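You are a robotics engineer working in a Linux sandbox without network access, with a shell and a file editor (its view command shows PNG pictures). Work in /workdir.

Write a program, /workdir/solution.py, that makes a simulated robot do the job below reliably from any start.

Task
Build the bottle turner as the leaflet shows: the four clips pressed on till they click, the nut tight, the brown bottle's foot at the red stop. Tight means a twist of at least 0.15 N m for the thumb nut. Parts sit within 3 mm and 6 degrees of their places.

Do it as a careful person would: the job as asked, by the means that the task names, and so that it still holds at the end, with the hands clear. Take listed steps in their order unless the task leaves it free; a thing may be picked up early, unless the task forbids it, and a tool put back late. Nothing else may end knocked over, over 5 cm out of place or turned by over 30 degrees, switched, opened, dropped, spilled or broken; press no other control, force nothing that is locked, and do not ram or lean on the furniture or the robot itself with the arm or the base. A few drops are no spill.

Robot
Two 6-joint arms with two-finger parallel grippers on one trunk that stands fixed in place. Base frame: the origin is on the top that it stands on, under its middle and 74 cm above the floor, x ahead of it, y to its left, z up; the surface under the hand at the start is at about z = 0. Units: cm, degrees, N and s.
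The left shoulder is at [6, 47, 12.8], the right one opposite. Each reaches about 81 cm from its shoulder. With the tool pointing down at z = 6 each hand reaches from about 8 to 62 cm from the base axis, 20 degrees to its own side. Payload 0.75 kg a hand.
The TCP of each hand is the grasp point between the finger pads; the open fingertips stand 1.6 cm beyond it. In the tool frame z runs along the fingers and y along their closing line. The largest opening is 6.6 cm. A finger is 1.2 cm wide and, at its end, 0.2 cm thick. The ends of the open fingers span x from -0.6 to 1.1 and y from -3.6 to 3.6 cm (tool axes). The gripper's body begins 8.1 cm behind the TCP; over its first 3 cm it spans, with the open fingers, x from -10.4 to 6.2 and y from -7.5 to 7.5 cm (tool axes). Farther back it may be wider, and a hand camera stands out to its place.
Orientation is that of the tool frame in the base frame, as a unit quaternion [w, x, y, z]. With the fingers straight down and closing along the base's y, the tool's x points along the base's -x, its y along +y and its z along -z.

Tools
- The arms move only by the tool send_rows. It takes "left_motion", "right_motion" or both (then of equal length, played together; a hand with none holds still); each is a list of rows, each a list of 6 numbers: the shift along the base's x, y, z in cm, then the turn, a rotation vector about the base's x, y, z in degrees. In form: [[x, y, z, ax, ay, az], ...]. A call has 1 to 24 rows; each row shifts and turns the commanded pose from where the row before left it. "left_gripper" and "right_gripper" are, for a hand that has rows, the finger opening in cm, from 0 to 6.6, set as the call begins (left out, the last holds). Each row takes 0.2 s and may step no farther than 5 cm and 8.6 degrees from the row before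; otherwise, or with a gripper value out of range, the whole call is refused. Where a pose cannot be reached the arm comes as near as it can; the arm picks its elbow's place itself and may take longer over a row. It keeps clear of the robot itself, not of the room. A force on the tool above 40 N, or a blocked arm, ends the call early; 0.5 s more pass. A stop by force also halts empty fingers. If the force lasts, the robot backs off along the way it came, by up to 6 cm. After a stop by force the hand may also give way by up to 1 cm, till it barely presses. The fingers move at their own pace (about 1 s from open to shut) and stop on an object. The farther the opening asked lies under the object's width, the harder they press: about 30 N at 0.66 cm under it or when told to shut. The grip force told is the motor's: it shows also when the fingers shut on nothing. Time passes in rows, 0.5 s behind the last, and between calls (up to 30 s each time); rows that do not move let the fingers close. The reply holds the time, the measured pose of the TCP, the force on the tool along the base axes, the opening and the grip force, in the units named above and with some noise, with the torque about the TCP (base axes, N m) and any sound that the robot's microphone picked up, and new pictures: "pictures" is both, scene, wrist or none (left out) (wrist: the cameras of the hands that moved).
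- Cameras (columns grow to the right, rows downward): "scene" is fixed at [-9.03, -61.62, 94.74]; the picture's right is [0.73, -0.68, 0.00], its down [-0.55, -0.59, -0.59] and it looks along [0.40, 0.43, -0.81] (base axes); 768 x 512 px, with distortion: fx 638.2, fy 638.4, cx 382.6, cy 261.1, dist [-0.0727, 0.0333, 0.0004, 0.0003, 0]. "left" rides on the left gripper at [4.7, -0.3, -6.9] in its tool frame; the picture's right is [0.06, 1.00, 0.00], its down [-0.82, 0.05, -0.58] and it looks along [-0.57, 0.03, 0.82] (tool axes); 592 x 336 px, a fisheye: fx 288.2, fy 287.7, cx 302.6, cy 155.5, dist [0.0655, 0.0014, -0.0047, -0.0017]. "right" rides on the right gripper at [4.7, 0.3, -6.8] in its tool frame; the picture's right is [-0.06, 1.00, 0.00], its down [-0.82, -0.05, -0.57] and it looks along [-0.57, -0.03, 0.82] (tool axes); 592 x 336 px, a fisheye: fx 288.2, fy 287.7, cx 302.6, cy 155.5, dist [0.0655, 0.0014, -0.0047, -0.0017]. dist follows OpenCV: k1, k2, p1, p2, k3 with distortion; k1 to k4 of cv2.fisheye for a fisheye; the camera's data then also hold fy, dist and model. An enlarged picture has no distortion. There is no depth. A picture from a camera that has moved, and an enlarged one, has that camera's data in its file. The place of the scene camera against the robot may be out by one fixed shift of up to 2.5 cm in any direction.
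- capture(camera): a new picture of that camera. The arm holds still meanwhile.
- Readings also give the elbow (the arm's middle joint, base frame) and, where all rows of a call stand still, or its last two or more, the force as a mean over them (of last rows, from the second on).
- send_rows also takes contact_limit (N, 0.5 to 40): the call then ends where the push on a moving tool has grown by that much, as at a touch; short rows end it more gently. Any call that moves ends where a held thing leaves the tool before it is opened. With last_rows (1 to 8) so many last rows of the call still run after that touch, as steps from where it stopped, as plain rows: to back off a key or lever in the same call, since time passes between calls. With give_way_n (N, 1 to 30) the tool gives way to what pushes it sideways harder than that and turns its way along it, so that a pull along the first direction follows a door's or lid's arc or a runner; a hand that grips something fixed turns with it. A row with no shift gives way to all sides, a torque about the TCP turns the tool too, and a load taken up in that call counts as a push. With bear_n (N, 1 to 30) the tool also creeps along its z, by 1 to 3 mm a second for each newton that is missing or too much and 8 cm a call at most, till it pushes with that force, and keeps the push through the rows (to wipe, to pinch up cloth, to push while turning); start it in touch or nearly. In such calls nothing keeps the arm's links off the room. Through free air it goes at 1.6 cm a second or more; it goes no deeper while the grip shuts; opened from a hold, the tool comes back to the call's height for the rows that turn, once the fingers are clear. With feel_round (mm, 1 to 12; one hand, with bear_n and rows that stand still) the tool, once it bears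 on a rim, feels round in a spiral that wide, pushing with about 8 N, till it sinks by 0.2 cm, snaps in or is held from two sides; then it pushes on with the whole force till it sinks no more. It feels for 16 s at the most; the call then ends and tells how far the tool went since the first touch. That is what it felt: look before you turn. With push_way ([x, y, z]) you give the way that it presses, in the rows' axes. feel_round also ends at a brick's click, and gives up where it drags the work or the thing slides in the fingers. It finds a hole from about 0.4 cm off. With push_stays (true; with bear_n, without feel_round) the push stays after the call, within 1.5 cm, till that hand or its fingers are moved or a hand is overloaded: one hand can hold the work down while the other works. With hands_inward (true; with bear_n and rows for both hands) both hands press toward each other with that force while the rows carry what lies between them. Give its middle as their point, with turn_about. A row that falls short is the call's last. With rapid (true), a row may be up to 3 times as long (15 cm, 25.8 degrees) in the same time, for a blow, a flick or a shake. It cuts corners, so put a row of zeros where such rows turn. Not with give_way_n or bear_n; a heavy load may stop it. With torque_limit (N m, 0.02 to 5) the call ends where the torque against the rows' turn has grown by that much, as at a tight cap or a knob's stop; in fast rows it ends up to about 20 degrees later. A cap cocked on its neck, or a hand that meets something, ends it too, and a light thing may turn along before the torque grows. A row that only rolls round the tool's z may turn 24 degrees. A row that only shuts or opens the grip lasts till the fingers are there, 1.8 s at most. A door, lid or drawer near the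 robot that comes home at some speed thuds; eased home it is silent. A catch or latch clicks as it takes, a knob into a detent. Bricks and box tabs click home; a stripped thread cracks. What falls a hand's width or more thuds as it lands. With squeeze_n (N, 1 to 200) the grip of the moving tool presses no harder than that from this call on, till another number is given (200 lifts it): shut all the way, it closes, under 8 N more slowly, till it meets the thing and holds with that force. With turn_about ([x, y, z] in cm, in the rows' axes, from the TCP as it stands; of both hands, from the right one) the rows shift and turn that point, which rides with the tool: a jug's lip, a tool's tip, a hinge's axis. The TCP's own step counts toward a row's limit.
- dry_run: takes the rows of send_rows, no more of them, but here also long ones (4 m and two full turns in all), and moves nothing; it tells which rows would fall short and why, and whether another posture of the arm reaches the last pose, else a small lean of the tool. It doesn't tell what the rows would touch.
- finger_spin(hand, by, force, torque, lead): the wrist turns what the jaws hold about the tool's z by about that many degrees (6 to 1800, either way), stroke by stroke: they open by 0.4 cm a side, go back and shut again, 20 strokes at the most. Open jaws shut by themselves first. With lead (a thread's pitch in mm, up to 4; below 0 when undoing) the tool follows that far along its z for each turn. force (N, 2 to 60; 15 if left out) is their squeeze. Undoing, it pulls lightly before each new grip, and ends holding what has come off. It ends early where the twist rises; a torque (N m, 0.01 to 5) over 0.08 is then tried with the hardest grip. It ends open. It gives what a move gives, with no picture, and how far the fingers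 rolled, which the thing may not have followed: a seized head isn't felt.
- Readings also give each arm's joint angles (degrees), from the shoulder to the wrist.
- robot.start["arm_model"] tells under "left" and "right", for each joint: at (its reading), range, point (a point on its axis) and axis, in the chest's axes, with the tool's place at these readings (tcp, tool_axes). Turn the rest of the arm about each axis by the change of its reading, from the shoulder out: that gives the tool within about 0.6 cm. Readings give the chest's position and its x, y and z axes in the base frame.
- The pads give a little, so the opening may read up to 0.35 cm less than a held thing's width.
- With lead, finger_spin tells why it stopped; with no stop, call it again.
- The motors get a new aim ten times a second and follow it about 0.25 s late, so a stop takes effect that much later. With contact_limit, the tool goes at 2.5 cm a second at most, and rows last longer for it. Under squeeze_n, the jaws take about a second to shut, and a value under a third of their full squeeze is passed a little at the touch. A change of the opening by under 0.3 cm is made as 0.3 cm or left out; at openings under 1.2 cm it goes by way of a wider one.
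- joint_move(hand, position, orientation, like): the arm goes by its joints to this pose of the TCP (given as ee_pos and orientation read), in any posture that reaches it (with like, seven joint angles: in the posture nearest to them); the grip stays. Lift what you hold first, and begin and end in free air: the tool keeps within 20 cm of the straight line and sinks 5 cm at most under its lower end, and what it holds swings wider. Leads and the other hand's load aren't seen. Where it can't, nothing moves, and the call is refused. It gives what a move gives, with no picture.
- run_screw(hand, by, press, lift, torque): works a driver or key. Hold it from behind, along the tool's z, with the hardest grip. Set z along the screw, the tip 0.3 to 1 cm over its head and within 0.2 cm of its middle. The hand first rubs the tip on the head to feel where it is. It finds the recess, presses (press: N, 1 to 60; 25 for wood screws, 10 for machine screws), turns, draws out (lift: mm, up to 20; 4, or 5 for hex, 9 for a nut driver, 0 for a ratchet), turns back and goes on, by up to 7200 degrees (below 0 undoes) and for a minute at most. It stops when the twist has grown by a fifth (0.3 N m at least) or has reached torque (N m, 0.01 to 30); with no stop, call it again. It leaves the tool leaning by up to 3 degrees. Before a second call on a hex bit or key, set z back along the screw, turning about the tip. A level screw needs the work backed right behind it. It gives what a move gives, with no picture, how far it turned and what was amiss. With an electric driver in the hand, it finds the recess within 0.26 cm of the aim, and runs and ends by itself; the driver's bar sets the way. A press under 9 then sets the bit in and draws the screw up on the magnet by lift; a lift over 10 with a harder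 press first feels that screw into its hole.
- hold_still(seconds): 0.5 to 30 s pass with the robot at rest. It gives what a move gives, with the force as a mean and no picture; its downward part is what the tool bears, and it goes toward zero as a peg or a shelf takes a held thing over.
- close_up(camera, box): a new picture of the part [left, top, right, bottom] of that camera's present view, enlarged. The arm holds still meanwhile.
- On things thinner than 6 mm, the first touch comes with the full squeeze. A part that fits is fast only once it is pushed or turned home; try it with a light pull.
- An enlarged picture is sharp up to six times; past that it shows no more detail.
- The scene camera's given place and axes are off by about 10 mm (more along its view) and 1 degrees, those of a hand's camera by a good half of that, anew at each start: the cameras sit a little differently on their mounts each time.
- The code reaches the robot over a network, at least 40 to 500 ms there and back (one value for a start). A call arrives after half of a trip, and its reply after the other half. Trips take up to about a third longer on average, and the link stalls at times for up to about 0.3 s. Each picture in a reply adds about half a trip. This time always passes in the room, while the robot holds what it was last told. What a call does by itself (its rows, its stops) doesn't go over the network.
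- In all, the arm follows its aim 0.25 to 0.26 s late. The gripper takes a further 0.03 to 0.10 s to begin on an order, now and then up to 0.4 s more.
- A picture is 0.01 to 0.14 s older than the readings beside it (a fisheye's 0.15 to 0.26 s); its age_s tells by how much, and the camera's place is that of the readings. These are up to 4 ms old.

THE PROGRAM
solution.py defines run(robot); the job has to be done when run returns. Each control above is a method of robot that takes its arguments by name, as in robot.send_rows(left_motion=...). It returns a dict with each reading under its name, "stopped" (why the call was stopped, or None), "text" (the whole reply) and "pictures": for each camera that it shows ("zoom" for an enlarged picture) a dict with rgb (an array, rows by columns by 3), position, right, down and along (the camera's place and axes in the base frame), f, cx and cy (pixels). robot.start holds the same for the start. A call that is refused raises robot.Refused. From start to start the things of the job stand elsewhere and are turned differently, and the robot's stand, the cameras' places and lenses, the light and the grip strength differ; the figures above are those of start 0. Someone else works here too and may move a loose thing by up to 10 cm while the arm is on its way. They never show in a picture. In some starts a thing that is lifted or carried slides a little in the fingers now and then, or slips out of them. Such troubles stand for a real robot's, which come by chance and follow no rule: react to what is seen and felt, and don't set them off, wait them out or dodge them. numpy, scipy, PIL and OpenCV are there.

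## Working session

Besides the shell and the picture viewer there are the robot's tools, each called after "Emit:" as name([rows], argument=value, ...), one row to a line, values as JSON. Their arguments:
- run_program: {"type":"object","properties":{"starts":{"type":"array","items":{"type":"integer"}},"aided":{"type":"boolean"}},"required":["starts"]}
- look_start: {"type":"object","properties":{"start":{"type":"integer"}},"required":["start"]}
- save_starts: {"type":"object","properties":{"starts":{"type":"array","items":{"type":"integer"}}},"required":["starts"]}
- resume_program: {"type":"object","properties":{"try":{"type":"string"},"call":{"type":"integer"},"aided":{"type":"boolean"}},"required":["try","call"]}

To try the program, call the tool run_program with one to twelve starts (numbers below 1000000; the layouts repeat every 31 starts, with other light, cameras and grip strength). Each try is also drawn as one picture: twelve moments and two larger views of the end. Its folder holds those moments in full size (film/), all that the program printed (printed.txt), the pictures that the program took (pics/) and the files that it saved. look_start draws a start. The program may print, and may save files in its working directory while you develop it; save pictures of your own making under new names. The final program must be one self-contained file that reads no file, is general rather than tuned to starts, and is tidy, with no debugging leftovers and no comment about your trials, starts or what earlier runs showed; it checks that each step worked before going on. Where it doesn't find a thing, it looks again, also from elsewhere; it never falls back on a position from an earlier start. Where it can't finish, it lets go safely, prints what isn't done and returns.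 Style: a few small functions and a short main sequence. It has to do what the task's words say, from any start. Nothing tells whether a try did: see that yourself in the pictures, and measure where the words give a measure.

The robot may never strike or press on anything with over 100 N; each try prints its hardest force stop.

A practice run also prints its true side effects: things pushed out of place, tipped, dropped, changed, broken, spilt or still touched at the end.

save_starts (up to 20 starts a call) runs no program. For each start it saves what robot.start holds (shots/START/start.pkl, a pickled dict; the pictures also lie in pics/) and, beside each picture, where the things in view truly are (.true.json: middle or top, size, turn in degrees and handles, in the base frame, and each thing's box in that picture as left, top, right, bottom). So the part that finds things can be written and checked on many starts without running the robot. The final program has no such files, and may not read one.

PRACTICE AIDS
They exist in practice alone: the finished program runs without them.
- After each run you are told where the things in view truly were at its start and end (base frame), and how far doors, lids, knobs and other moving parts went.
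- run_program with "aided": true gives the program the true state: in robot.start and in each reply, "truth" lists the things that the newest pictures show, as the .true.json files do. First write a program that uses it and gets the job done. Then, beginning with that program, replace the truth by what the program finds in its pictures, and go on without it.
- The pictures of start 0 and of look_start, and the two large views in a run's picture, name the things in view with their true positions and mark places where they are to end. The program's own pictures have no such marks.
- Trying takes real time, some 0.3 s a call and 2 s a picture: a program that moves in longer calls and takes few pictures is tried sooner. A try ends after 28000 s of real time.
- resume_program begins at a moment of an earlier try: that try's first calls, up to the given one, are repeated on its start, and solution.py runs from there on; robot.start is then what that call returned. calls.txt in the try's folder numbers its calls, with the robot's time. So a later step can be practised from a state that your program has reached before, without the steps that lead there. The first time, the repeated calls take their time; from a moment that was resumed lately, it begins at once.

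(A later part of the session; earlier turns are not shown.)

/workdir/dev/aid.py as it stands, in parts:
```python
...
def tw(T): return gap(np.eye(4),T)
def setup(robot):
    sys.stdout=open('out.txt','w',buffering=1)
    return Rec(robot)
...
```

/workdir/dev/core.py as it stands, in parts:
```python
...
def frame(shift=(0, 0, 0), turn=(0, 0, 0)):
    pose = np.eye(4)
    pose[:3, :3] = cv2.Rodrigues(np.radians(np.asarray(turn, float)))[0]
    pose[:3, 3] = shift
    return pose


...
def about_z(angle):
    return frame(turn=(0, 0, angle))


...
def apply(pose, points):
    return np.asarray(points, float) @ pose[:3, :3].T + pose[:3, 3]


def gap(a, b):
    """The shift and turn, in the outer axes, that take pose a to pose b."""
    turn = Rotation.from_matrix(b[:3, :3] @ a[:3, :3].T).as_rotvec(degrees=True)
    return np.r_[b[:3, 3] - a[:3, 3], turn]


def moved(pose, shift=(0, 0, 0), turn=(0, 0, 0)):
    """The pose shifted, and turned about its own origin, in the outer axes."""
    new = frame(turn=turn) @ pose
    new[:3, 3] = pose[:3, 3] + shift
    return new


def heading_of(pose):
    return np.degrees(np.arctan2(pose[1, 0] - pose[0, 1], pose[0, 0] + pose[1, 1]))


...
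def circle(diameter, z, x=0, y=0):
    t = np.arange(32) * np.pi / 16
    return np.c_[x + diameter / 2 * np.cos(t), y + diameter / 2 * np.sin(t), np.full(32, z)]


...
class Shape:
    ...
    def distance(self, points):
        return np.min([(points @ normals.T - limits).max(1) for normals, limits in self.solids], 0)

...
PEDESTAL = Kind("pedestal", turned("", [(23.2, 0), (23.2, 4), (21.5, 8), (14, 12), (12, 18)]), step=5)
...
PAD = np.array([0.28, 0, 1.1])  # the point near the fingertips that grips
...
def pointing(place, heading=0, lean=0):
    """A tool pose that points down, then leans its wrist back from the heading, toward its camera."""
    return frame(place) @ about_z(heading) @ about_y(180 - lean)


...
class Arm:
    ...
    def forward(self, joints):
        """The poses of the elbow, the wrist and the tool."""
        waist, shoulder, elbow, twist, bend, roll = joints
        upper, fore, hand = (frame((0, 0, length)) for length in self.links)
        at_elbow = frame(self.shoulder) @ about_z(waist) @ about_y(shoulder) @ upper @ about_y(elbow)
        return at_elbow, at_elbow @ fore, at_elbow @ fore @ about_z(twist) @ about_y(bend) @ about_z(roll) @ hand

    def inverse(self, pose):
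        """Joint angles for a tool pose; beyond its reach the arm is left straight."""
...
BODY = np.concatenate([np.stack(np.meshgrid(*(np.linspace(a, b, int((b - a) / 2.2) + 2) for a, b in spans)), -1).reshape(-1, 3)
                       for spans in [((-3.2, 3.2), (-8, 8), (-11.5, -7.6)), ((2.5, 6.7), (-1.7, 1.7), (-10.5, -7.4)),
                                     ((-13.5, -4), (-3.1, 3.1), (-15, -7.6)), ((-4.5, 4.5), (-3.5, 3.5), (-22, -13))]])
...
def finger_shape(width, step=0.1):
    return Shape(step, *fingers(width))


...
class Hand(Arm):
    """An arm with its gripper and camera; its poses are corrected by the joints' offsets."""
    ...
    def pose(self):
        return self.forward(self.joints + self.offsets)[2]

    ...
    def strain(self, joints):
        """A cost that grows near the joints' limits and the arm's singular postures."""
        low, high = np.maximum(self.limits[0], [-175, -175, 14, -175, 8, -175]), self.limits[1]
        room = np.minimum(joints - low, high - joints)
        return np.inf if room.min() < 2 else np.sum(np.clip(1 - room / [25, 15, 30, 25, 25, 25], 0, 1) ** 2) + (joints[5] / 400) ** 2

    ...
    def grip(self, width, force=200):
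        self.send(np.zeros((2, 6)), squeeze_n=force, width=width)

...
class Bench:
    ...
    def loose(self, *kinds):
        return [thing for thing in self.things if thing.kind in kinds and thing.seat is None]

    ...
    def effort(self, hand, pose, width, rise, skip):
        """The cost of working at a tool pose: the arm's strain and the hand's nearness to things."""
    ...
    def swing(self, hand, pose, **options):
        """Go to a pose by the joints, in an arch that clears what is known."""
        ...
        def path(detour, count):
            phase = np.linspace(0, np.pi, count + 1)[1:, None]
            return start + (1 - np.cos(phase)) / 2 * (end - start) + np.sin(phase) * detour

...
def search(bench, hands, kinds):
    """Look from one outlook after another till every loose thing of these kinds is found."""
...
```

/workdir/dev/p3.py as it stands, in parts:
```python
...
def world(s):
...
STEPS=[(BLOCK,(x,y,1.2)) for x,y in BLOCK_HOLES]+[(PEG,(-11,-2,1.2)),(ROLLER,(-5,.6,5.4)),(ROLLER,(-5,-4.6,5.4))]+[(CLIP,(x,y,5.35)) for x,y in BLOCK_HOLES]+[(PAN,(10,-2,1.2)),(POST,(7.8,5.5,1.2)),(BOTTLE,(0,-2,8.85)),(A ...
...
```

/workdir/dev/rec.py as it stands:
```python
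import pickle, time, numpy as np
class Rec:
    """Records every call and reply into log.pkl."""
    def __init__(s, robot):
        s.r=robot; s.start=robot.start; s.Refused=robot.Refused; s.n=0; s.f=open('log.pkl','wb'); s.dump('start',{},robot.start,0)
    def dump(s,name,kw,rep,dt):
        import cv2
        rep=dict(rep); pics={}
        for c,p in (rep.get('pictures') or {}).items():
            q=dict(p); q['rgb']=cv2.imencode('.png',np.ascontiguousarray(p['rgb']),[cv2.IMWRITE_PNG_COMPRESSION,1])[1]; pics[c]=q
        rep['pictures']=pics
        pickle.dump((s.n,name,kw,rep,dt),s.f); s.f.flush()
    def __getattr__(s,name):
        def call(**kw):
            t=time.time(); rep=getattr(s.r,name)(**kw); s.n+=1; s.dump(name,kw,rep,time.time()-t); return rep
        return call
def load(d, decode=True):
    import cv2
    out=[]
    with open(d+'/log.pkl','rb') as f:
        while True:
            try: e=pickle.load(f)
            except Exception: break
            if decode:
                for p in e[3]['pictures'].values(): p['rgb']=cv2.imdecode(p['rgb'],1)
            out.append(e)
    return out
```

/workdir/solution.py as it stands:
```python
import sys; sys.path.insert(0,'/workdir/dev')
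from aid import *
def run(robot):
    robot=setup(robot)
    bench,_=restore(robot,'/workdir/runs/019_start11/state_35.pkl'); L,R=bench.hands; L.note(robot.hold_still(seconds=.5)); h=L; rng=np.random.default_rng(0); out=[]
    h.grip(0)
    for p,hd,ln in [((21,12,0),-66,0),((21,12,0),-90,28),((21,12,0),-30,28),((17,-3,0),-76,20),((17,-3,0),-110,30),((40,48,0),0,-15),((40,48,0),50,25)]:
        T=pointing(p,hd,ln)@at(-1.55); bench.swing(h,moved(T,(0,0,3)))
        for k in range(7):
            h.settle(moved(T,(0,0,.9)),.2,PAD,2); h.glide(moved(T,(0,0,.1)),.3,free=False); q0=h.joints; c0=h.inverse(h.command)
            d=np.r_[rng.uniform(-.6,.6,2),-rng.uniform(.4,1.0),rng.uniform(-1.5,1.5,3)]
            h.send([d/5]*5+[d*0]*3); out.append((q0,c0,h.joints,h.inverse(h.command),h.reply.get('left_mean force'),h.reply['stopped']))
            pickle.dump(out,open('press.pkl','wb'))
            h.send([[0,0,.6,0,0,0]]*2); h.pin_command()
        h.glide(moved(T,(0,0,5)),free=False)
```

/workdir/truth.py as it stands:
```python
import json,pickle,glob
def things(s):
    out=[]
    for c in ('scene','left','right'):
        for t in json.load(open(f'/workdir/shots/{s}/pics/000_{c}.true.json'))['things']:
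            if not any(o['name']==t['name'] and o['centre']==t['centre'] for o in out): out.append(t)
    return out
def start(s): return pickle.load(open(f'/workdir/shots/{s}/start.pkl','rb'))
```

```bash
cd /workdir/dev && cat > p4.py <<'E'
from p3 import *
for s in (1,2,4,5,10,22,25):
    b=world(s); h=b.hands[0]
    for k,seat in STEPS[:7]:
        th=b.loose(k)[0]; th.seat=frame(seat); th.pose=b.base.pose@th.seat
    def row(pose,th,w,rise): return ' '.join('%3.1f'%min(b.effort(h,pose@t@pointing((0,0,.8),0,l)@frame(-PAD),w,rise,th) for t in CLIP.turns) for l in LEANS).replace('inf',' - ')
    for th in b.loose(CLIP):
        if th.pose is not None: print(s,row(th.pose,th,4.5,4),tw(th.pose)[[0,1,5]],'%.1f'%np.linalg.norm(th.pose[:2,3]-h.shoulder[:2]))
    if s in(1,22):
      for x,y in BLOCK_HOLES: print('put',row(b.base.pose@frame((x,y,5.35)),None,3.7,3.1))
print(list(LEANS))
E
python3 p4.py
```

```text
1  -   -   -   -   -   -   -   -   -   -   -   -   -   -   -   -  [  19.4   41.1 -123. ] 14.6
1 0.8 0.7 0.7 0.7 0.6 0.6 0.7 0.8 0.9 1.0 1.1 1.1 1.2 1.2 1.3  -  [ 28.5  42.3 -88. ] 23.0
1 1.6 0.7 0.7 0.6 0.6 0.6 0.6 0.7 0.8 0.9 1.0 1.4 2.1  -   -   -  [  12.1   25.1 -128. ] 22.7
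put  -   -  1.4 1.4 1.5 0.7 0.6 0.6 0.7 0.8 0.8 0.9 1.2 2.3  -   - 
put  -   -  1.9 2.0 1.0 0.6 0.6 0.6 0.7 0.8 0.8 1.0 1.6 3.0  -   - 
put 1.3 1.5 1.5 1.4 1.7 2.1 1.8 1.3 1.3 1.3 1.1 1.0 1.1 1.2 1.2 1.3
put 1.4 1.5 1.5 1.5 1.9 2.5 1.8 1.3 1.3 1.3 1.1 1.2 1.3 1.3 1.3 1.4
2 0.8 0.8 0.8 0.8 0.6 0.6 0.7 0.8 0.8 0.9 1.0 1.1 1.1 1.2 1.3  -  [ 31.   33.7 -94. ] 28.3
2  -   -   -   -   -   -   -   -   -   -   -   -   -   -   -   -  [  12.6   36.2 -122. ] 12.7
2 0.8 0.8 0.7 0.7 0.7 0.6 0.7 0.8 0.9 1.0 1.0 1.1 1.1 1.2 1.2  -  [ 36.3  39.8 -93. ] 31.2
4  -   -   -   -   -   -   -   -   -   -   -   -   -   -   -   -  [ 17.8  45.3 -61. ] 11.9
4 0.8 0.7 0.7 0.6 0.6 0.6 0.6 0.8 1.1 1.2 1.3 1.5 1.7 1.9 2.1  -  [ 24.8  38.3 -77. ] 20.7
4 0.9 0.7 0.7 0.6 0.6 0.5 0.6 0.7 0.9 1.3 2.2 2.4 2.6  -   -   -  [  11.2   26.5 -108. ] 21.1
5  -   -   -   -   -   -   -   -   -   -   -   -   -   -   -   -  [ 15.5  38.6 -98. ] 12.7
5 2.6 2.6 2.9 1.8 0.6 0.6 0.6 0.6 0.7 0.9 1.8  -   -  3.2 3.3  -  [ 34.3  17.3 -53. ] 41.0
5 0.8 0.8 0.7 0.7 0.6 0.6 0.7 0.8 0.9 0.9 1.0 1.1 1.1 1.1 1.2  -  [  26.5   21.1 -127. ] 33.0
10  -   -   -   -   -   -   -   -   -   -   -   -   -   -  3.6  -  [  18.2   38.2 -115. ] 15.0
10 1.2 0.7 0.7 0.6 0.6 0.5 0.6 0.7 0.8 1.0 1.3 2.8 3.2 3.8  -   -  [ 18.5  28.4 -89. ] 22.4
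10 0.8 0.8 0.8 0.7 0.7 0.7 0.8 0.9 1.0 1.1 1.2 1.3 1.4 1.6 2.4  -  [  23.4   35.2 -105. ] 21.0
22  -   -   -  0.7 0.6 0.8 0.9 1.0 1.1 1.1 1.4  -   -   -   -   -  [ 23.1  53.8 -99. ] 18.4
22 0.8 0.8 0.7 0.7 0.6 0.6 0.7 0.8 0.9 0.9 1.0 1.1 1.1 1.2 1.3  -  [  30.1   50.8 -104. ] 24.4
22 1.1 1.3  -   -   -   -   -   -   -  1.8 1.6 1.5 1.7 1.9 2.1  -  [ 21.3  42.2 -89. ] 16.0
put  -   -  1.1 0.6 0.6 0.6 0.6 0.6 0.7 0.8 0.9 0.9 1.0 1.9  -   - 
put  -  1.2 0.6 0.6 0.6 0.6 0.6 0.6 0.7 0.8 0.9 0.9 1.0 1.9  -   - 
put 1.1 1.3 1.4 1.3 1.6 2.0 1.8 1.4 1.4 1.4 1.2 1.1 1.1 1.2 1.3 1.3
put 1.2 1.3 1.4 1.3 1.6 2.0 1.8 1.3 1.3 1.4 1.2 1.1 1.1 1.2 1.3 1.3
25  -   -   -   -   -   -   -   -   -   -   -   -   -   -   -   -  [ 18.   46.4 -57. ] 12.0
25 1.1 0.8 0.8 0.8 0.8 0.6 0.6 0.7 0.8 0.9 1.0 1.1 1.2 1.3 1.4  -  [ 31.3  32.6 -85. ] 29.1
25 0.8 0.7 0.7 0.7 0.8 1.0 1.0 0.9 1.0 1.1 1.1 1.2 1.3 1.5 1.7  -  [  20.2   35.5 -117. ] 18.3
[-30, -24, -18, -12, -6, 0, 6, 12, 18, 24, 30, 36, 42, 48, 54, 60]
```

```bash
cd /workdir/dev && python3 - <<'E'
from p3 import *
rows=[]
for s in range(31):
    b=world(s)
    for th in b.things[5:]:
        if th.pose is not None:
            d=[th.pose[:2,3]-h.shoulder[:2] for h in b.hands]; k=int(np.argmin(np.linalg.norm(d,axis=1))); r=np.linalg.norm(d[k]); az=np.degrees(np.arctan2(d[k][1],d[k][0]))
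            if r<17.5: rows.append((round(r,1),s,th.kind.name,round(az),round(heading_of(th.pose)-az)))
for r in sorted(rows): print(r,end=' ')
print(); print(b.hands[0].shoulder,b.hands[0].limits)
E
cat ../runs/017_start0/solution.py; cat p2.py
```

```text
(np.float64(11.9), 4, 'clip', -8, -53) (np.float64(12.0), 25, 'clip', -3, -54) (np.float64(12.6), 9, 'clip', -48, -24) (np.float64(12.7), 2, 'clip', -59, -63) (np.float64(12.7), 5, 'clip', -41, -57) (np.float64(12.8), 22, 'bearing block', 0, -99) (np.float64(12.9), 14, 'bearing block', -13, -83) (np.float64(13.2), 5, 'hopper arm', 71, 89) (np.float64(13.2), 8, 'bearing block', -4, -114) (np.float64(13.2), 30, 'clip', -14, -40) (np.float64(13.8), 26, 'clip', -49, -28) (np.float64(13.9), 6, 'hopper arm', 46, 104) (np.float64(14.1), 13, 'bearing block', -20, -100) (np.float64(14.3), 7, 'clip', -52, -66) (np.float64(14.3), 15, 'clip', -54, -70) (np.float64(14.5), 25, 'bearing block', -24, -92) (np.float64(14.6), 1, 'clip', -24, -99) (np.float64(14.7), 0, 'clip', -41, -23) (np.float64(14.7), 4, 'hopper arm', 63, 114) (np.float64(14.7), 23, 'clip', 4, -60) (np.float64(15.0), 10, 'clip', -36, -79) (np.float64(15.1), 28, 'clip', 9, -91) (np.float64(15.2), 17, 'clip', -31, -89) (np.float64(15.4), 29, 'bearing block', -39, -53) (np.float64(15.5), 11, 'bearing block', -37, -27) (np.float64(15.8), 23, 'bearing block', -40, -76) (np.float64(16.0), 3, 'clip', -57, -51) (np.float64(16.0), 22, 'clip', -17, -72) (np.float64(16.5), 19, 'clip', -60, -10) (np.float64(16.8), 17, 'hopper arm', 41, -216) (np.float64(16.9), 6, 'clip', -52, -76) (np.float64(17.3), 26, 'clip', 5, -91) (np.float64(17.4), 2, 'bearing block', -49, -22) (np.float64(17.4), 3, 'hopper arm', 22, -189) 
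[ 6.   47.   12.79] [[-175.   -92.8   -9.2 -175.  -105.  -175. ]
 [ 175.    81.2  166.8  175.   126.   175. ]]
import sys; sys.path.insert(0,'/workdir/dev')
from aid import *
def run(robot):
    robot=setup(robot)
    bench=Bench(robot); L,R=bench.hands; rng=np.random.default_rng(1); out=[]
    bench.swing(L,pointing((28,42,14),-10,0)); L.pin_command()
    while len(out)<500:
        r,az=rng.uniform(9,22),rng.uniform(-70,30); p=L.shoulder*[1,1,0]+[r*np.cos(np.radians(az)),r*np.sin(np.radians(az)),rng.choice([1.5,1.5,5,9])]
        T=pointing(p,rng.uniform(-180,180),rng.uniform(-30,36)); q=L.inverse(T)
        if L.strain(q)==np.inf: continue
        rows=[];c=L.command
        for a in np.linspace(0,1,9)[1:]:
            n=L.forward(L.joints+a*(q-L.joints)-np.array([0,8,0,0,0,0])*np.sin(a*np.pi))[2]; s=gap(c,n); rows.append([float(x) for x in s]); c=n
        try: t=robot.dry_run(left_motion=rows)['text']
        except robot.Refused as e: t='REFUSED '+str(e)
        out.append((T,q,t))
    pickle.dump(out,open('probe.pkl','wb'))
from aid import *
from rec import load
import re
out=pickle.load(open('../runs/017_start0/probe.pkl','rb'))
class R: start=pickle.load(open('../shots/0/start.pkl','rb'))
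H=Hand(R,'left'); print(H.limits)
bad=np.array(['body' in t for T,q,t in out]); Q=np.array([q for T,q,t in out])
S=H.shoulder
def rad(p): return np.linalg.norm(p[...,:2]-S[:2],axis=-1)
im=np.full((700,1400,3),255,np.uint8)
F=[]
for (T,q,t),b in zip(out,bad):
    e,w,_=H.forward(q); pts=apply(T,BODY); col=(0,0,255) if b else (0,160,0)
    cv2.circle(im,(int(rad(w[:3,3])*20),700-int(rad(T[:3,3])*30)),3,col,-1)
    cv2.circle(im,(700+int((rad(pts).min())*30),700-int(q[2]*10-1000)),3,col,-1)
    F.append([rad(w[:3,3]),rad(T[:3,3]),rad(pts).min(),q[2],q[4],T[2,3],rad(apply(T,[0,0,-10]))])
F=np.array(F)
for k,n in enumerate('wrist tcp body elbow bend z mid'.split()):
    ths=np.sort(F[:,k]); e=[min(((F[:,k]<t)!=bad).sum(),((F[:,k]>t)!=bad).sum()) for t in ths]; print(n,ths[np.argmin(e)],min(e),'max bad',F[bad,k].max(),'min good',F[~bad,k].min())
cv2.imwrite('../tmp/m.png',im)
def seg(p,a,b):
    t=np.clip((p-a)@(b-a)/((b-a)@(b-a)),0,1); return np.linalg.norm(p-a-t[:,None]*(b-a),axis=1)
G=[]
for (T,q,t),b in zip(out,bad):
    e,w,_=H.forward(q); P=np.r_[apply(T,BODY),apply(T,finger_shape(6.6,.7).points)]
    G.append([seg(P,S*[1,1,0],S).min(),seg(P,S,e[:3,3]).min(),rad(P[P[:,2]<8]).min()])
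G=np.array(G)
best=sorted(((((G[:,0]<a)|(G[:,1]<b)|(G[:,2]<c))!=bad).sum(),a,b,c) for a in np.arange(0,14,.5) for b in np.arange(0,14,.5) for c in np.arange(0,14,.5))
print(best[:3])
best=sorted((((G[:,0]<a)|(G[:,1]<b)|(G[:,2]<c)).sum()-bad.sum(),a,b,c) for a in np.arange(0,16,.5) for b in np.arange(0,16,.5) for c in np.arange(0,16,.5) if (((G[:,0]<a)|(G[:,1]<b)|(G[:,2]<c))|~bad).all())
print(best[:3])
im[:]=255
for g,b in zip(G,bad):
    col=(0,0,255) if b else (0,160,0)
    cv2.circle(im,(int(g[0]*35),700-int(g[1]*35)),3,col,-1); cv2.circle(im,(700+int(g[2]*35),700-int(g[1]*35)),3,col,-1)
cv2.imwrite('../tmp/m.png',cv2.resize(im,None,fx=.7,fy=.7,interpolation=cv2.INTER_AREA))
res=[]
for w in (0,3,6.6):
  PP=[np.r_[apply(T,BODY),apply(T,finger_shape(w,.7).points)] for T,q,t in out]
  RZ=[(rad(P),P[:,2]) for P in PP]
  def ev(name,f):
    g=np.array([f(r,z) for r,z in RZ]); ths=np.sort(g); e=[((g<t)!=bad).sum() for t in ths]
    res.append((int((g[~bad]<=g[bad].max()).sum()),int(min(e)),w,name,round(ths[np.argmin(e)],2),round(g[bad].max(),2)))
  for h in (3,5,7,8,9,10,12,14,16):
    ev('cyl%d'%h,lambda r,z: np.hypot(r,np.maximum(z-h,0)).min())
    for r0 in (4,7,9): ev('rc%d/%d'%(h,r0),lambda r,z: np.hypot(np.maximum(r-r0,0),np.maximum(z-h,0)).min())
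for r in sorted(res)[:8]: print(r)
res=[]
for h in (0,2,4,6,8,10,12):
 for r0 in (0,4,7,9):
  for ra in (0,1,2,3):
   for rb in (3,4,5,6,7):
    g=[]
    for T,q,t in out:
        P=apply(T,np.c_[np.zeros((8,2)),np.linspace(1.5,-20,8)]); rr=np.interp(np.linspace(1.5,-20,8),[-20,-8,1.5],[rb,rb,ra])
        g.append((np.hypot(np.maximum(rad(P)-r0,0),np.maximum(P[:,2]-h,0))-rr).min())
    g=np.array(g); ths=np.sort(g); e=((g[None]<ths[:,None])!=bad).sum(1)
    res.append((int(e.min()),int((g[~bad]<=g[bad].max()).sum()),h,r0,ra,rb,round(ths[e.argmin()],2)))
for r in sorted(res)[:4]: print(r)
```

Emit:
look_start(start=4)

```text
clock: 0.0
left_ee_pos: [28.29, 21.33, 29.15]
left_orientation: [-0.004, 0.0, 1.0, 0.004]
left_ft_force: [0.3, 0.1, 0.3]
left_moment: [-0.04, -0.01, -0.04]
left_gripper_width: 6.6
left_finger_force: 0.0
left_joint angles: [49.0, -2.0, 0.0, 80.2, 0.1, 102.5, 48.9]
left_elbow: [9.19, 43.28, 42.99]
right_ee_pos: [28.12, -7.12, 26.2]
right_orientation: [-0.003, -0.001, 1.0, -0.005]
right_ft_force: [0.7, -0.2, 0.6]
right_moment: [-0.01, -0.05, 0.01]
right_gripper_width: 6.6
right_finger_force: 0.0
right_joint angles: [61.0, 22.3, 0.0, 52.5, 0.1, 105.9, 60.8]
right_elbow: [14.21, -32.21, 38.28]
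chest position: [0.01, -0.0, 12.8]
chest axes: [[1.0, 0.0004, 0.0], [-0.0004, 1.0, 0.0], [0.0, 0.0, 1.0]]
pictures: runs/025_start4/pics/000_scene.png, runs/025_start4/pics/000_right.png, runs/025_start4/pics/000_left.png
```

```bash
cd /workdir && python3 -c "
import cv2
a=cv2.imread('shots/4/pics/000_scene.png')[20:260,0:300]; b=cv2.imread('shots/25/pics/000_scene.png')[20:260,0:300]
import numpy as np
cv2.imwrite('tmp/m.png',cv2.resize(np.hstack([a,b]),None,fx=2,fy=2,interpolation=cv2.INTER_CUBIC))"
```

```text
(no output)
```

View /workdir/tmp/m.png

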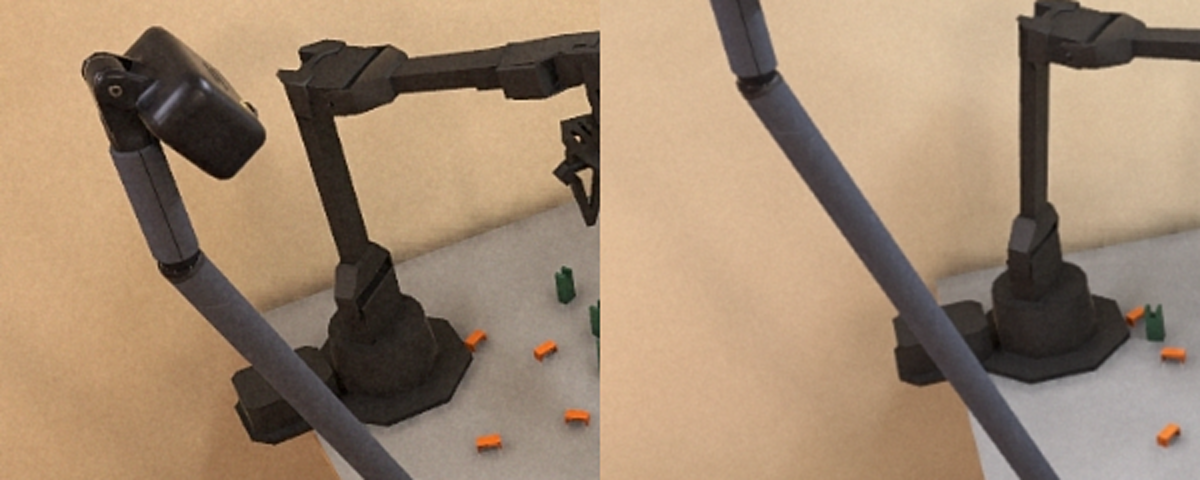

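```bash
cd /workdir
cat > solution.py <<'E'
import sys; sys.path.insert(0,'/workdir/dev')
from aid import *
def run(robot):
    robot=setup(robot)
    bench=Bench(robot); L,R=bench.hands; rng=np.random.default_rng(1); out=[]
    bench.swing(L,pointing((26,42,14),-10,0))
    for w in (6.6,3,0):
        L.grip(w); n=0
        while n<110:
            az=rng.uniform(-65,15); u=np.array([np.cos(np.radians(az)),np.sin(np.radians(az)),0]); p=L.shoulder*[1,1,0]+17.4*u+[0,0,rng.choice([.8,.8,3])]
            T=pointing(p,az+rng.uniform(-130,130),rng.uniform(-36,30))@frame(-PAD); q=L.inverse(T)
            if L.strain(q)==np.inf: continue
            rows=[];c=L.command
            for a in np.linspace(0,1,6)[1:]:
                nx=L.forward(L.joints+a*(q-L.joints)-np.array([0,8,0,0,0,0])*np.sin(a*np.pi))[2]; s=gap(c,nx); rows.append([float(x) for x in s]); c=nx
            rows+=[[float(x) for x in np.r_[-.4*u,0,0,0]]]*19
            try: t=robot.dry_run(left_motion=rows)['text']
            except robot.Refused as e: t='REFUSED '+str(e)
            out.append((w,az,T,u,t)); n+=1
    pickle.dump(out,open('probe.pkl','wb'))
E
```

```text
(no output)
```

Emit:
run_program(starts=[4])

```text
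start 4: the program ran to its end; ended at 127 s after 335 calls; force stops 0; side effects: none; picture: runs/026_start4/film.png
truly, at the start (base frame, cm): turner base middle [33.3, 2.6, 2.3], turned -80.0 degrees; bearing block middle [32.4, 47.2, 2.5], turned -61.0 degrees; bearing block middle [35.7, 29.1, 2.5], turned -111.0 degrees; bearing block middle [33.1, 38.2, 2.5], turned -70.0 degrees; bearing block middle [30.2, 30.9, 2.5], turned -106.0 degrees; roller middle [46.6, 36.5, 2.3], turned -64.0 degrees; roller middle [52.3, 39.2, 2.3], turned -64.0 degrees; small brown bottle middle [46.0, -37.2, 3.7], turned -82.0 degrees; stop peg middle [35.9, -19.5, 4.7], turned 79.0 degrees; hopper post middle [34.6, -26.1, 7.2], turned -101.0 degrees; hopper arm middle [13.0, -30.1, 0.6], turned 177.0 degrees; sand hopper middle [33.2, -33.7, 3.7], turned 79.0 degrees; catch pan middle [13.8, -14.9, 1.5], turned -119.0 degrees; bearing clip middle [17.8, 45.3, 0.7], turned -61.0 degrees; bearing clip middle [24.8, 38.3, 0.7], turned -77.0 degrees; bearing clip middle [11.2, 26.5, 0.7], turned -108.0 degrees
truly, at the end (base frame, cm): turner base middle [33.3, 2.6, 2.3], turned -80.0 degrees; bearing block middle [32.4, 47.2, 2.5], turned -61.0 degrees; bearing block middle [35.7, 29.1, 2.5], turned -111.0 degrees; bearing block middle [33.1, 38.2, 2.5], turned -70.0 degrees; bearing block middle [30.2, 30.9, 2.5], turned -106.0 degrees; roller middle [46.6, 36.5, 2.3], turned -64.0 degrees; roller middle [52.3, 39.2, 2.3], turned -64.0 degrees; small brown bottle middle [46.0, -37.2, 3.7], turned -82.0 degrees; stop peg middle [35.9, -19.5, 4.7], turned 79.0 degrees; hopper post middle [34.6, -26.1, 7.2], turned -101.0 degrees; hopper arm middle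 [13.0, -30.1, 0.6], turned 177.0 degrees; sand hopper middle [33.2, -33.7, 3.7], turned 79.0 degrees; catch pan middle [13.8, -14.9, 1.5], turned -119.0 degrees; bearing clip middle [17.8, 45.3, 0.7], turned -61.0 degrees; bearing clip middle [24.8, 38.3, 0.7], turned -77.0 degrees; bearing clip middle [11.2, 26.5, 0.7], turned -108.0 degrees
```

```bash
cd /workdir/dev && python3 - <<'E'
import pickle,re,collections
out=pickle.load(open('../runs/026_start4/probe.pkl','rb'))
print(len(out))
c=collections.Counter(re.sub(r'[-\d.]+','#',t)[:200] for *_,t in out)
for k,v in c.most_common(4): print(v,k)
print(out[0][-1][:900]); print(out[150][-1][:900])
E
```

```text
330
87 left hand would fall short: row #, #, #, #, #, #, #, #, #, #, #, #, #, #, #, #, #, #, #, # (row #: the arm would meet the robot's body; short by # cm and # degrees; no clear posture reaches the last p
24 left hand would fall short: row #, #, #, #, #, #, #, #, #, #, #, #, #, #, # (row #: the arm would meet the robot's body; short by # cm and # degrees; no clear posture reaches the last pose from here)
23 left hand would fall short: row #, #, #, #, #, #, #, #, #, #, #, #, #, #, #, #, #, # (row #: the arm would meet the robot's body; short by # cm and # degrees; no clear posture reaches the last pose fr
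22 left hand would fall short: row #, #, #, #, #, #, #, #, #, #, #, # (row #: the arm would meet the robot's body; short by # cm and # degrees; no clear posture reaches the last pose from here)
left hand would fall short: row 6, 7, 8, 9, 10, 11, 12, 13, 14, 15, 16, 17, 18, 19, 20, 21, 22, 23, 24 (row 6: the arm would meet the robot's body; short by 0.3 cm and 0.0 degrees; no clear posture reaches the last pose from here)
left hand would fall short: row 17, 18, 19, 20, 21, 22, 23, 24 (row 17: the arm would meet the robot's body; short by 0.5 cm and 0.0 degrees; no clear posture reaches the last pose from here)
```

```bash
cd /workdir/dev && cat > p5.py <<'E'
from aid import *
import re,truth
out=pickle.load(open('../runs/026_start4/probe.pkl','rb'))
class R: start=truth.start(4)
H=Hand(R,'left'); S=H.shoulder; D=[]
for w,az,T,u,t in out:
    m=re.search(r'\(row (\d+): ([^;]*);',t)
    if not m: print(t[:100]); continue
    row=int(m[1]); 
    if 'body' not in m[2]: print(m[2],end=' | '); continue
    if row<=5: continue
    r=17.4-.4*(row-5)+.2; Tb=moved(T,(r-17.4)*u); D.append((w,az,r,Tb))
print(len(D))
pickle.dump(D,open('../tmp/border.pkl','wb'))
for w in (6.6,3,0):
    rows=[]
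    for ww,az,r,T in D:
        if ww!=w: continue
        L=about_z(-az)@T; zt=L[:3,2]; yt=L[:3,1]
        P=apply(T,finger_shape(w,.7).points); rad=np.linalg.norm(P[:,:2]-S[:2],axis=1); k=rad.argmin(); B=apply(T,BODY); rb=np.linalg.norm(B[:,:2]-S[:2],axis=1); j=rb.argmin()
        rows.append('r%.1f az%d z%.1f out%d clo%.1f |f%.1f@%.0f b%.1f@%.0f'%(r,az,apply(T,PAD)[2],np.degrees(np.arcsin(-zt[0])),abs(yt[0]),rad[k],P[k,2],rb[j],B[j,2]))
    print(w); print('\n'.join(sorted(rows)[:22]))
E
python3 p5.py
```

```text
241
6.6
r11.2 az-52 z0.8 out28 clo0.1 |f10.8@1 b9.6@11
r11.6 az-42 z3.0 out15 clo0.1 |f11.3@3 b7.8@13
r11.6 az-51 z3.0 out11 clo0.1 |f10.8@10 b7.0@13
r12.0 az-12 z0.8 out29 clo0.5 |f10.2@1 b10.7@11
r12.0 az-7 z0.8 out17 clo0.2 |f11.2@1 b8.3@11
r12.0 az10 z0.8 out29 clo0.4 |f10.5@1 b10.5@11
r12.4 az-20 z0.8 out7 clo0.0 |f11.4@8 b7.2@10
r12.4 az-35 z0.8 out11 clo0.2 |f10.8@8 b7.6@10
r12.4 az-50 z0.8 out24 clo0.3 |f11.1@1 b9.9@11
r12.4 az13 z0.8 out25 clo0.6 |f10.2@1 b10.7@11
r12.8 az-22 z3.0 out29 clo0.5 |f10.9@3 b11.5@14
r12.8 az-54 z3.0 out11 clo0.5 |f10.1@10 b8.3@13
r13.2 az-45 z0.8 out4 clo0.1 |f11.3@8 b7.4@10
r13.2 az-57 z0.8 out16 clo0.4 |f11.4@8 b9.5@11
r13.2 az8 z0.8 out5 clo0.1 |f11.4@8 b7.5@10
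r13.6 az-50 z0.8 out19 clo0.5 |f11.5@1 b10.5@11
r14.0 az-16 z0.8 out9 clo0.6 |f10.5@8 b9.4@10
r14.0 az-53 z3.0 out13 clo0.8 |f9.9@10 b9.6@12
r14.4 az-13 z3.0 out9 clo0.5 |f11.0@10 b9.5@13
r14.4 az-29 z0.8 out8 clo0.6 |f10.7@8 b9.6@10
r14.8 az-42 z0.8 out15 clo0.8 |f10.6@8 b9.0@15
r14.8 az-44 z3.0 out16 clo0.8 |f11.3@10 b11.2@12
3
r10.8 az-15 z0.8 out28 clo0.4 |f9.7@1 b9.3@11
r10.8 az3 z0.8 out33 clo0.3 |f9.8@1 b10.2@11
r11.2 az-56 z0.8 out23 clo0.5 |f10.0@1 b8.8@11
r11.6 az-40 z0.8 out18 clo0.1 |f11.0@1 b8.3@11
r11.6 az0 z3.0 out17 clo0.2 |f10.9@3 b8.0@13
r11.6 az14 z0.8 out16 clo0.1 |f10.9@8 b7.8@11
r12.4 az-6 z3.0 out16 clo0.3 |f11.2@10 b8.5@13
r12.4 az6 z0.8 out17 clo0.4 |f11.1@8 b8.6@11
r12.8 az-26 z3.0 out16 clo0.5 |f11.0@10 b9.2@13
r12.8 az-30 z0.8 out8 clo0.0 |f11.4@8 b7.7@10
r12.8 az-34 z3.0 out14 clo0.4 |f11.0@10 b8.6@13
r12.8 az-39 z3.0 out11 clo0.4 |f10.5@10 b8.1@13
r12.8 az-47 z3.0 out6 clo0.1 |f10.8@10 b7.3@12
r13.6 az-53 z0.8 out0 clo0.3 |f10.2@7 b7.1@9
r13.6 az7 z3.0 out4 clo0.5 |f10.0@10 b8.2@12
r14.0 az-16 z0.8 out5 clo0.6 |f10.3@8 b8.9@10
r14.0 az0 z0.8 out5 clo0.4 |f10.8@8 b8.4@10
r14.0 az0 z3.0 out9 clo0.7 |f10.6@10 b9.5@12
r14.4 az-2 z3.0 out7 clo0.9 |f10.3@11 b7.6@12
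r14.4 az-34 z3.0 out11 clo0.9 |f11.3@10 b9.4@12
r14.4 az-42 z3.0 out12 clo0.8 |f11.1@10 b9.6@12
r14.4 az0 z0.8 out10 clo0.6 |f11.3@8 b9.9@10
0
r11.6 az-1 z0.8 out24 clo0.6 |f11.0@1 b10.0@11
r11.6 az-22 z0.8 out20 clo0.3 |f11.0@1 b8.5@11
r11.6 az-28 z0.8 out26 clo0.4 |f11.0@1 b9.6@11
r11.6 az-43 z0.8 out28 clo0.6 |f11.0@1 b10.4@11
r11.6 az-61 z0.8 out19 clo0.1 |f11.0@1 b8.3@11
r12.0 az-31 z3.0 out22 clo0.7 |f11.3@10 b10.2@14
r12.0 az-39 z3.0 out23 clo0.4 |f11.4@3 b9.5@13
r12.0 az-64 z3.0 out16 clo0.6 |f10.4@10 b8.6@13
r12.0 az12 z3.0 out16 clo0.3 |f10.9@10 b8.1@13
r12.4 az-18 z3.0 out17 clo0.6 |f10.9@10 b9.1@13
r12.4 az-32 z3.0 out11 clo0.1 |f11.0@10 b7.7@13
r12.4 az-46 z0.8 out16 clo0.4 |f11.0@8 b8.5@11
r12.4 az-60 z3.0 out9 clo0.9 |f9.9@10 b6.7@12
r12.8 az-1 z3.0 out11 clo0.9 |f10.4@10 b7.4@12
r12.8 az-27 z3.0 out13 clo0.7 |f10.8@10 b9.1@12
r12.8 az-36 z3.0 out10 clo0.4 |f10.8@10 b7.9@13
r12.8 az-39 z0.8 out17 clo0.5 |f11.4@8 b9.1@11
r12.8 az-62 z3.0 out2 clo1.0 |f9.8@10 b4.9@12
r12.8 az0 z3.0 out7 clo0.9 |f10.1@10 b6.3@12
r12.8 az9 z0.8 out7 clo0.3 |f10.6@8 b7.4@10
r13.2 az-11 z3.0 out7 clo0.9 |f10.3@11 b6.4@12
r13.2 az-40 z3.0 out10 clo0.5 |f10.9@10 b8.7@13
```

```bash
cd /workdir/dev && cat > p6.py <<'E'
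from aid import *
D=pickle.load(open('../tmp/border.pkl','rb')); S=np.array([6,47,0.])
T=np.array([d[3] for d in D]); W=np.array([d[0] for d in D]); R=np.array([d[2] for d in D]); AZ=np.array([d[1] for d in D])
def dist(x,parts=False):
    a,z1,r1,y2,z2,r2,h,r0,x2,b,z3,r3,y3=x; ds=[]
    for s in (1,-1):
        for p,r in (((0*W,s*W/2*a,z1+0*W),r1),((x2+0*W,s*(y2+b*W/2),z2+0*W),r2),((0*W,s*y3+0*W,z3+0*W),r3)):
            P=np.einsum('nij,nj->ni',T[:,:3,:3],np.stack(p,1))+T[:,:3,3]-S
            ds.append(np.hypot(np.maximum(np.hypot(P[:,0],P[:,1])-r0,0),np.maximum(P[:,2]-h,0))+r0-r)
    return np.array(ds) if parts else np.min(ds,0)
rng=np.random.default_rng(0); best=None
for k in range(60):
    x0=np.array([1,1,11,2,-6,13,7,6,0,.5,-10,14,2])+rng.normal(size=13)*[.2,.5,.3,1,1.5,1,2,2,.3,.3,2,1,1]
    r=least_squares(dist,x0,loss='soft_l1',f_scale=.2)
    if best is None or r.cost<best.cost: best=r
print(best.x,best.cost,np.percentile(best.fun,[0,5,25,50,75,95,100]),np.bincount(dist(best.x,True).argmin(0)%3))
bad=np.argsort(-abs(best.fun))[:8]
for i in bad: print(W[i],AZ[i].round(),R[i].round(1),best.fun[i].round(2),(about_z(-AZ[i])@T[i])[0,:3])
E
python3 p6.py
```

```text
[  0.94  -6.09   3.97   1.72  -1.05  16.09   5.28  16.09   0.87   1.63 -17.8   14.46   2.55] 0.0 [-0. -0. -0. -0. -0. -0. -0.] [  0 241]
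6.6 -24.0 17.2 -0.0 [ 0.04  1.   -0.02]
6.6 -40.0 16.4 -0.0 [-0.89  0.34  0.3 ]
6.6 -32.0 16.8 -0.0 [ 0.53  0.84 -0.13]
6.6 -43.0 14.8 -0.0 [ 0.51 -0.82 -0.26]
6.6 -7.0 12.0 -0.0 [-0.94 -0.19 -0.3 ]
6.6 -52.0 11.2 -0.0 [-0.88 -0.07 -0.47]
6.6 8.0 13.2 -0.0 [-0.99 -0.13 -0.1 ]
6.6 -18.0 17.2 -0.0 [-0.03 -1.   -0.  ]
```

```bash
cd /workdir/dev && cat > p6.py <<'E'
from aid import *
D=pickle.load(open('../tmp/border.pkl','rb')); S=np.array([6,47,0.])
im=np.full((800,1400,3),255,np.uint8)
for w,az,r,T in D:
    if w==0: continue
    P=apply(T,np.r_[finger_shape(w,.7).points,BODY])-S; nf=len(finger_shape(w,.7).points)
    for i,p in enumerate(P): cv2.circle(im,(int(np.hypot(*p[:2])*40),800-int(p[2]*40)),1,(0,0,255) if i<nf else (255,0,0),-1)
    d=PEDESTAL.shape.distance(P); k=d.argmin()
    cv2.circle(im,(750+int(np.hypot(*P[k,:2])*40),800-int(P[k,2]*40)),4,(0,0,255) if k<nf else (255,0,0),-1)
    if d[k]>.05: print(w,round(az),round(r,1),d[k].round(2),(about_z(-az)@T)[0,:3],P[k,2].round(1))
im[:,700:745]=255
for r in range(0,17,2): cv2.putText(im,str(r),(r*40,795),0,.5,(0,0,0)); cv2.putText(im,str(r),(2,800-r*40),0,.5,(0,0,0))
cv2.imwrite('../tmp/m.png',cv2.resize(im,None,fx=.7,fy=.7,interpolation=cv2.INTER_AREA))
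ds=np.array([PEDESTAL.shape.distance(apply(T,np.r_[finger_shape(w,.7).points,BODY])-S).min() for w,az,r,T in D if w]); print(np.percentile(ds,[0,10,25,50,75,90,100]))
E
python3 p6.py
```

```text
6.6 -24 17.2 0.53 [ 0.04  1.   -0.02] 7.5
6.6 -32 16.8 0.32 [ 0.53  0.84 -0.13] 7.6
6.6 -18 17.2 0.53 [-0.03 -1.   -0.  ] 7.5
6.6 3 17.2 0.32 [ 0.14 -0.99  0.01] 7.8
6.6 -43 16.8 0.36 [ 0.61  0.79 -0.07] 7.6
6.6 -7 16.0 0.41 [-0.51  0.84 -0.2 ] 7.6
6.6 9 17.2 0.33 [ 0.18 -0.98 -0.02] 7.7
6.6 -45 16.8 0.6 [-0.32 -0.94 -0.13] 7.7
6.6 2 17.2 0.22 [-0.08 -1.   -0.04] 7.8
6.6 -35 15.6 0.14 [-0.76 -0.64 -0.1 ] 7.4
6.6 -44 14.8 0.13 [-0.55 -0.78 -0.29] 3.8
6.6 8 16.8 0.59 [-0.65 -0.76 -0.03] 7.5
6.6 -3 16.4 0.08 [ 0.02  1.   -0.01] 8.0
6.6 -55 16.8 0.32 [-0.15  0.99 -0.03] 8.3
6.6 -46 17.2 0.44 [-0.02 -1.   -0.  ] 7.6
6.6 -49 17.2 0.25 [-0.38 -0.92 -0.08] 7.7
6.6 -14 14.4 0.52 [-0.84  0.51 -0.16] 7.6
6.6 -42 16.8 0.4 [-0.27 -0.96 -0.09] 7.7
6.6 11 17.2 0.53 [-0.  1. -0.] 7.5
6.6 -22 16.4 0.48 [ 0.43 -0.88 -0.22] 7.7
6.6 -58 16.8 0.13 [-0.4  -0.91 -0.1 ] 7.5
6.6 5 16.8 0.25 [ 0.29  0.95 -0.14] 7.8
6.6 -28 16.0 0.4 [-0.82 -0.56  0.07] 7.9
6.6 8 15.2 0.42 [-0.58 -0.77 -0.27] 4.1
6.6 -63 16.4 0.54 [ 0.35  0.92 -0.18] 7.5
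6.6 -60 16.4 0.08 [-0.05  1.   -0.02] 7.7
6.6 -15 17.2 0.25 [-0.42  0.91 -0.07] 8.1
6.6 -11 16.4 0.72 [-0.79  0.62 -0.  ] 7.4
3 -43 14.4 0.47 [-0.53 -0.82 -0.21] 7.7
3 -21 15.2 0.14 [ 0.1   0.99 -0.02] 11.8
3 7 13.6 0.12 [-0.84  0.53 -0.09] 8.2
3 -63 15.6 0.51 [-0.24 -0.96 -0.17] 9.6
3 -3 14.4 0.07 [ 0.34 -0.93 -0.14] 7.9
3 -54 15.2 0.25 [-0.69 -0.71 -0.1 ] 8.0
3 -22 15.2 0.11 [ 0.18 -0.98 -0.04] 12.2
3 -2 15.6 0.43 [-0.28  0.95 -0.16] 9.8
3 1 14.4 0.37 [-0.8  -0.58 -0.18] 7.8
3 -34 14.4 0.46 [-0.31  0.93 -0.2 ] 7.5
3 -37 15.6 0.24 [ 0.31  0.95 -0.04] 12.1
3 -47 12.8 0.35 [-0.98 -0.14 -0.11] 12.2
3 -1 16.4 0.34 [ 0.18 -0.98 -0.1 ] 10.1
3 -13 14.8 0.08 [-0.18 -0.98 -0.06] 12.2
3 -1 14.0 0.34 [-0.71  0.69 -0.17] 7.7
[-1.61 -1.23 -0.75 -0.32  0.08  0.4   0.72]
```

View /workdir/tmp/m.png

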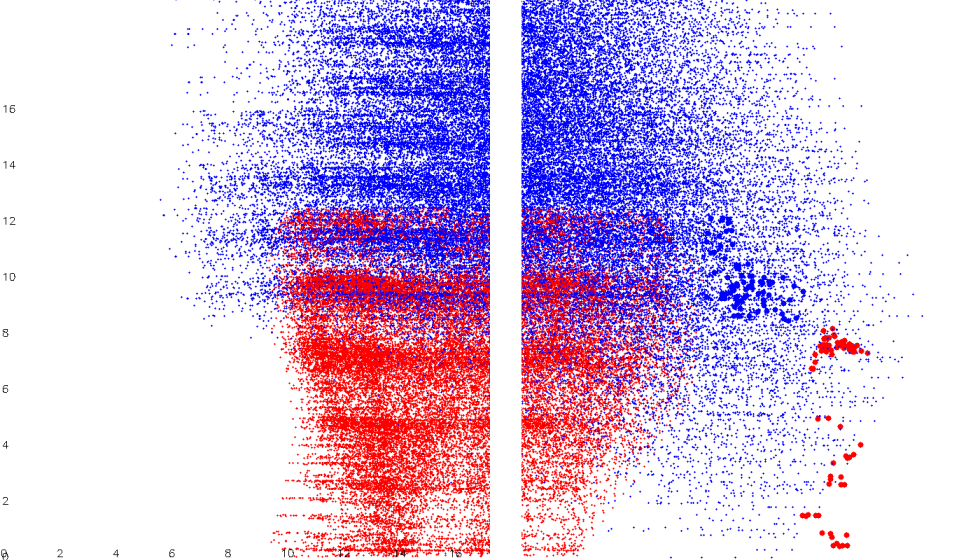

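```bash
cd /workdir/dev && cat > p6.py <<'E'
from aid import *
D=[d for d in pickle.load(open('../tmp/border.pkl','rb')) if d[0]]; S=np.array([6,47,0.])
T=np.array([d[3] for d in D]); W=np.array([d[0] for d in D]); R=np.array([d[2] for d in D]); AZ=np.array([d[1] for d in D])
def dist(x,parts=False):
    ds=[]
    for px,py,pz,a,r in x[1:].reshape(-1,5):
        for s in (1,-1):
            P=np.einsum('nij,nj->ni',T[:,:3,:3],np.stack((px+0*W,s*(py+a*W/2),pz+0*W),1))+T[:,:3,3]-S
            ds.append(np.hypot(P[:,0],P[:,1])-r+x[0]*np.maximum(P[:,2]-8,0))
    return np.array(ds) if parts else np.min(ds,0)
rng=np.random.default_rng(0)
for n in (2,3):
  best=None
  for k in range(40):
    x0=np.r_[0,np.concatenate([np.array([0,y,z,1,11])+rng.normal(size=5)*[.3,.5,1.5,.1,1] for y,z in [(0,1),(1,-7),(1,-3)][:n]])]
    r=least_squares(dist,x0,loss='soft_l1',f_scale=.2)
    if best is None or r.cost<best.cost: best=r
  print(best.x[0],best.x[1:].reshape(-1,5),best.cost,np.percentile(best.fun,[0,5,25,50,75,95,100]),np.bincount(dist(best.x,True).argmin(0)//2))
for lo in range(-65,15,10): m=(AZ>=lo)&(AZ<lo+10); print(lo,best.fun[m].mean().round(2),end='; ')
E
python3 p6.py
```

```text
0.440491203329617 [[-0.85 -0.51 -5.17  0.98 14.81]
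 [ 1.78  2.18 -4.54  0.81 12.29]] 7.841063508857492 [-1.28 -0.76 -0.31  0.01  0.27  0.92  2.37] [ 58 102]
1.1553048064553582 [[ 2.22  2.52 -3.81  0.85 11.53]
 [ 0.21  0.71 -9.34  0.64 18.03]
 [-0.88 -0.38 -2.7   1.06 13.95]] 6.930254158442821 [-1.05 -0.81 -0.28  0.02  0.23  0.61  1.31] [71 46 43]
-65 -0.14; -55 -0.1; -45 0.06; -35 0.19; -25 -0.01; -15 0.01; -5 -0.09; 5 -0.06; 
```

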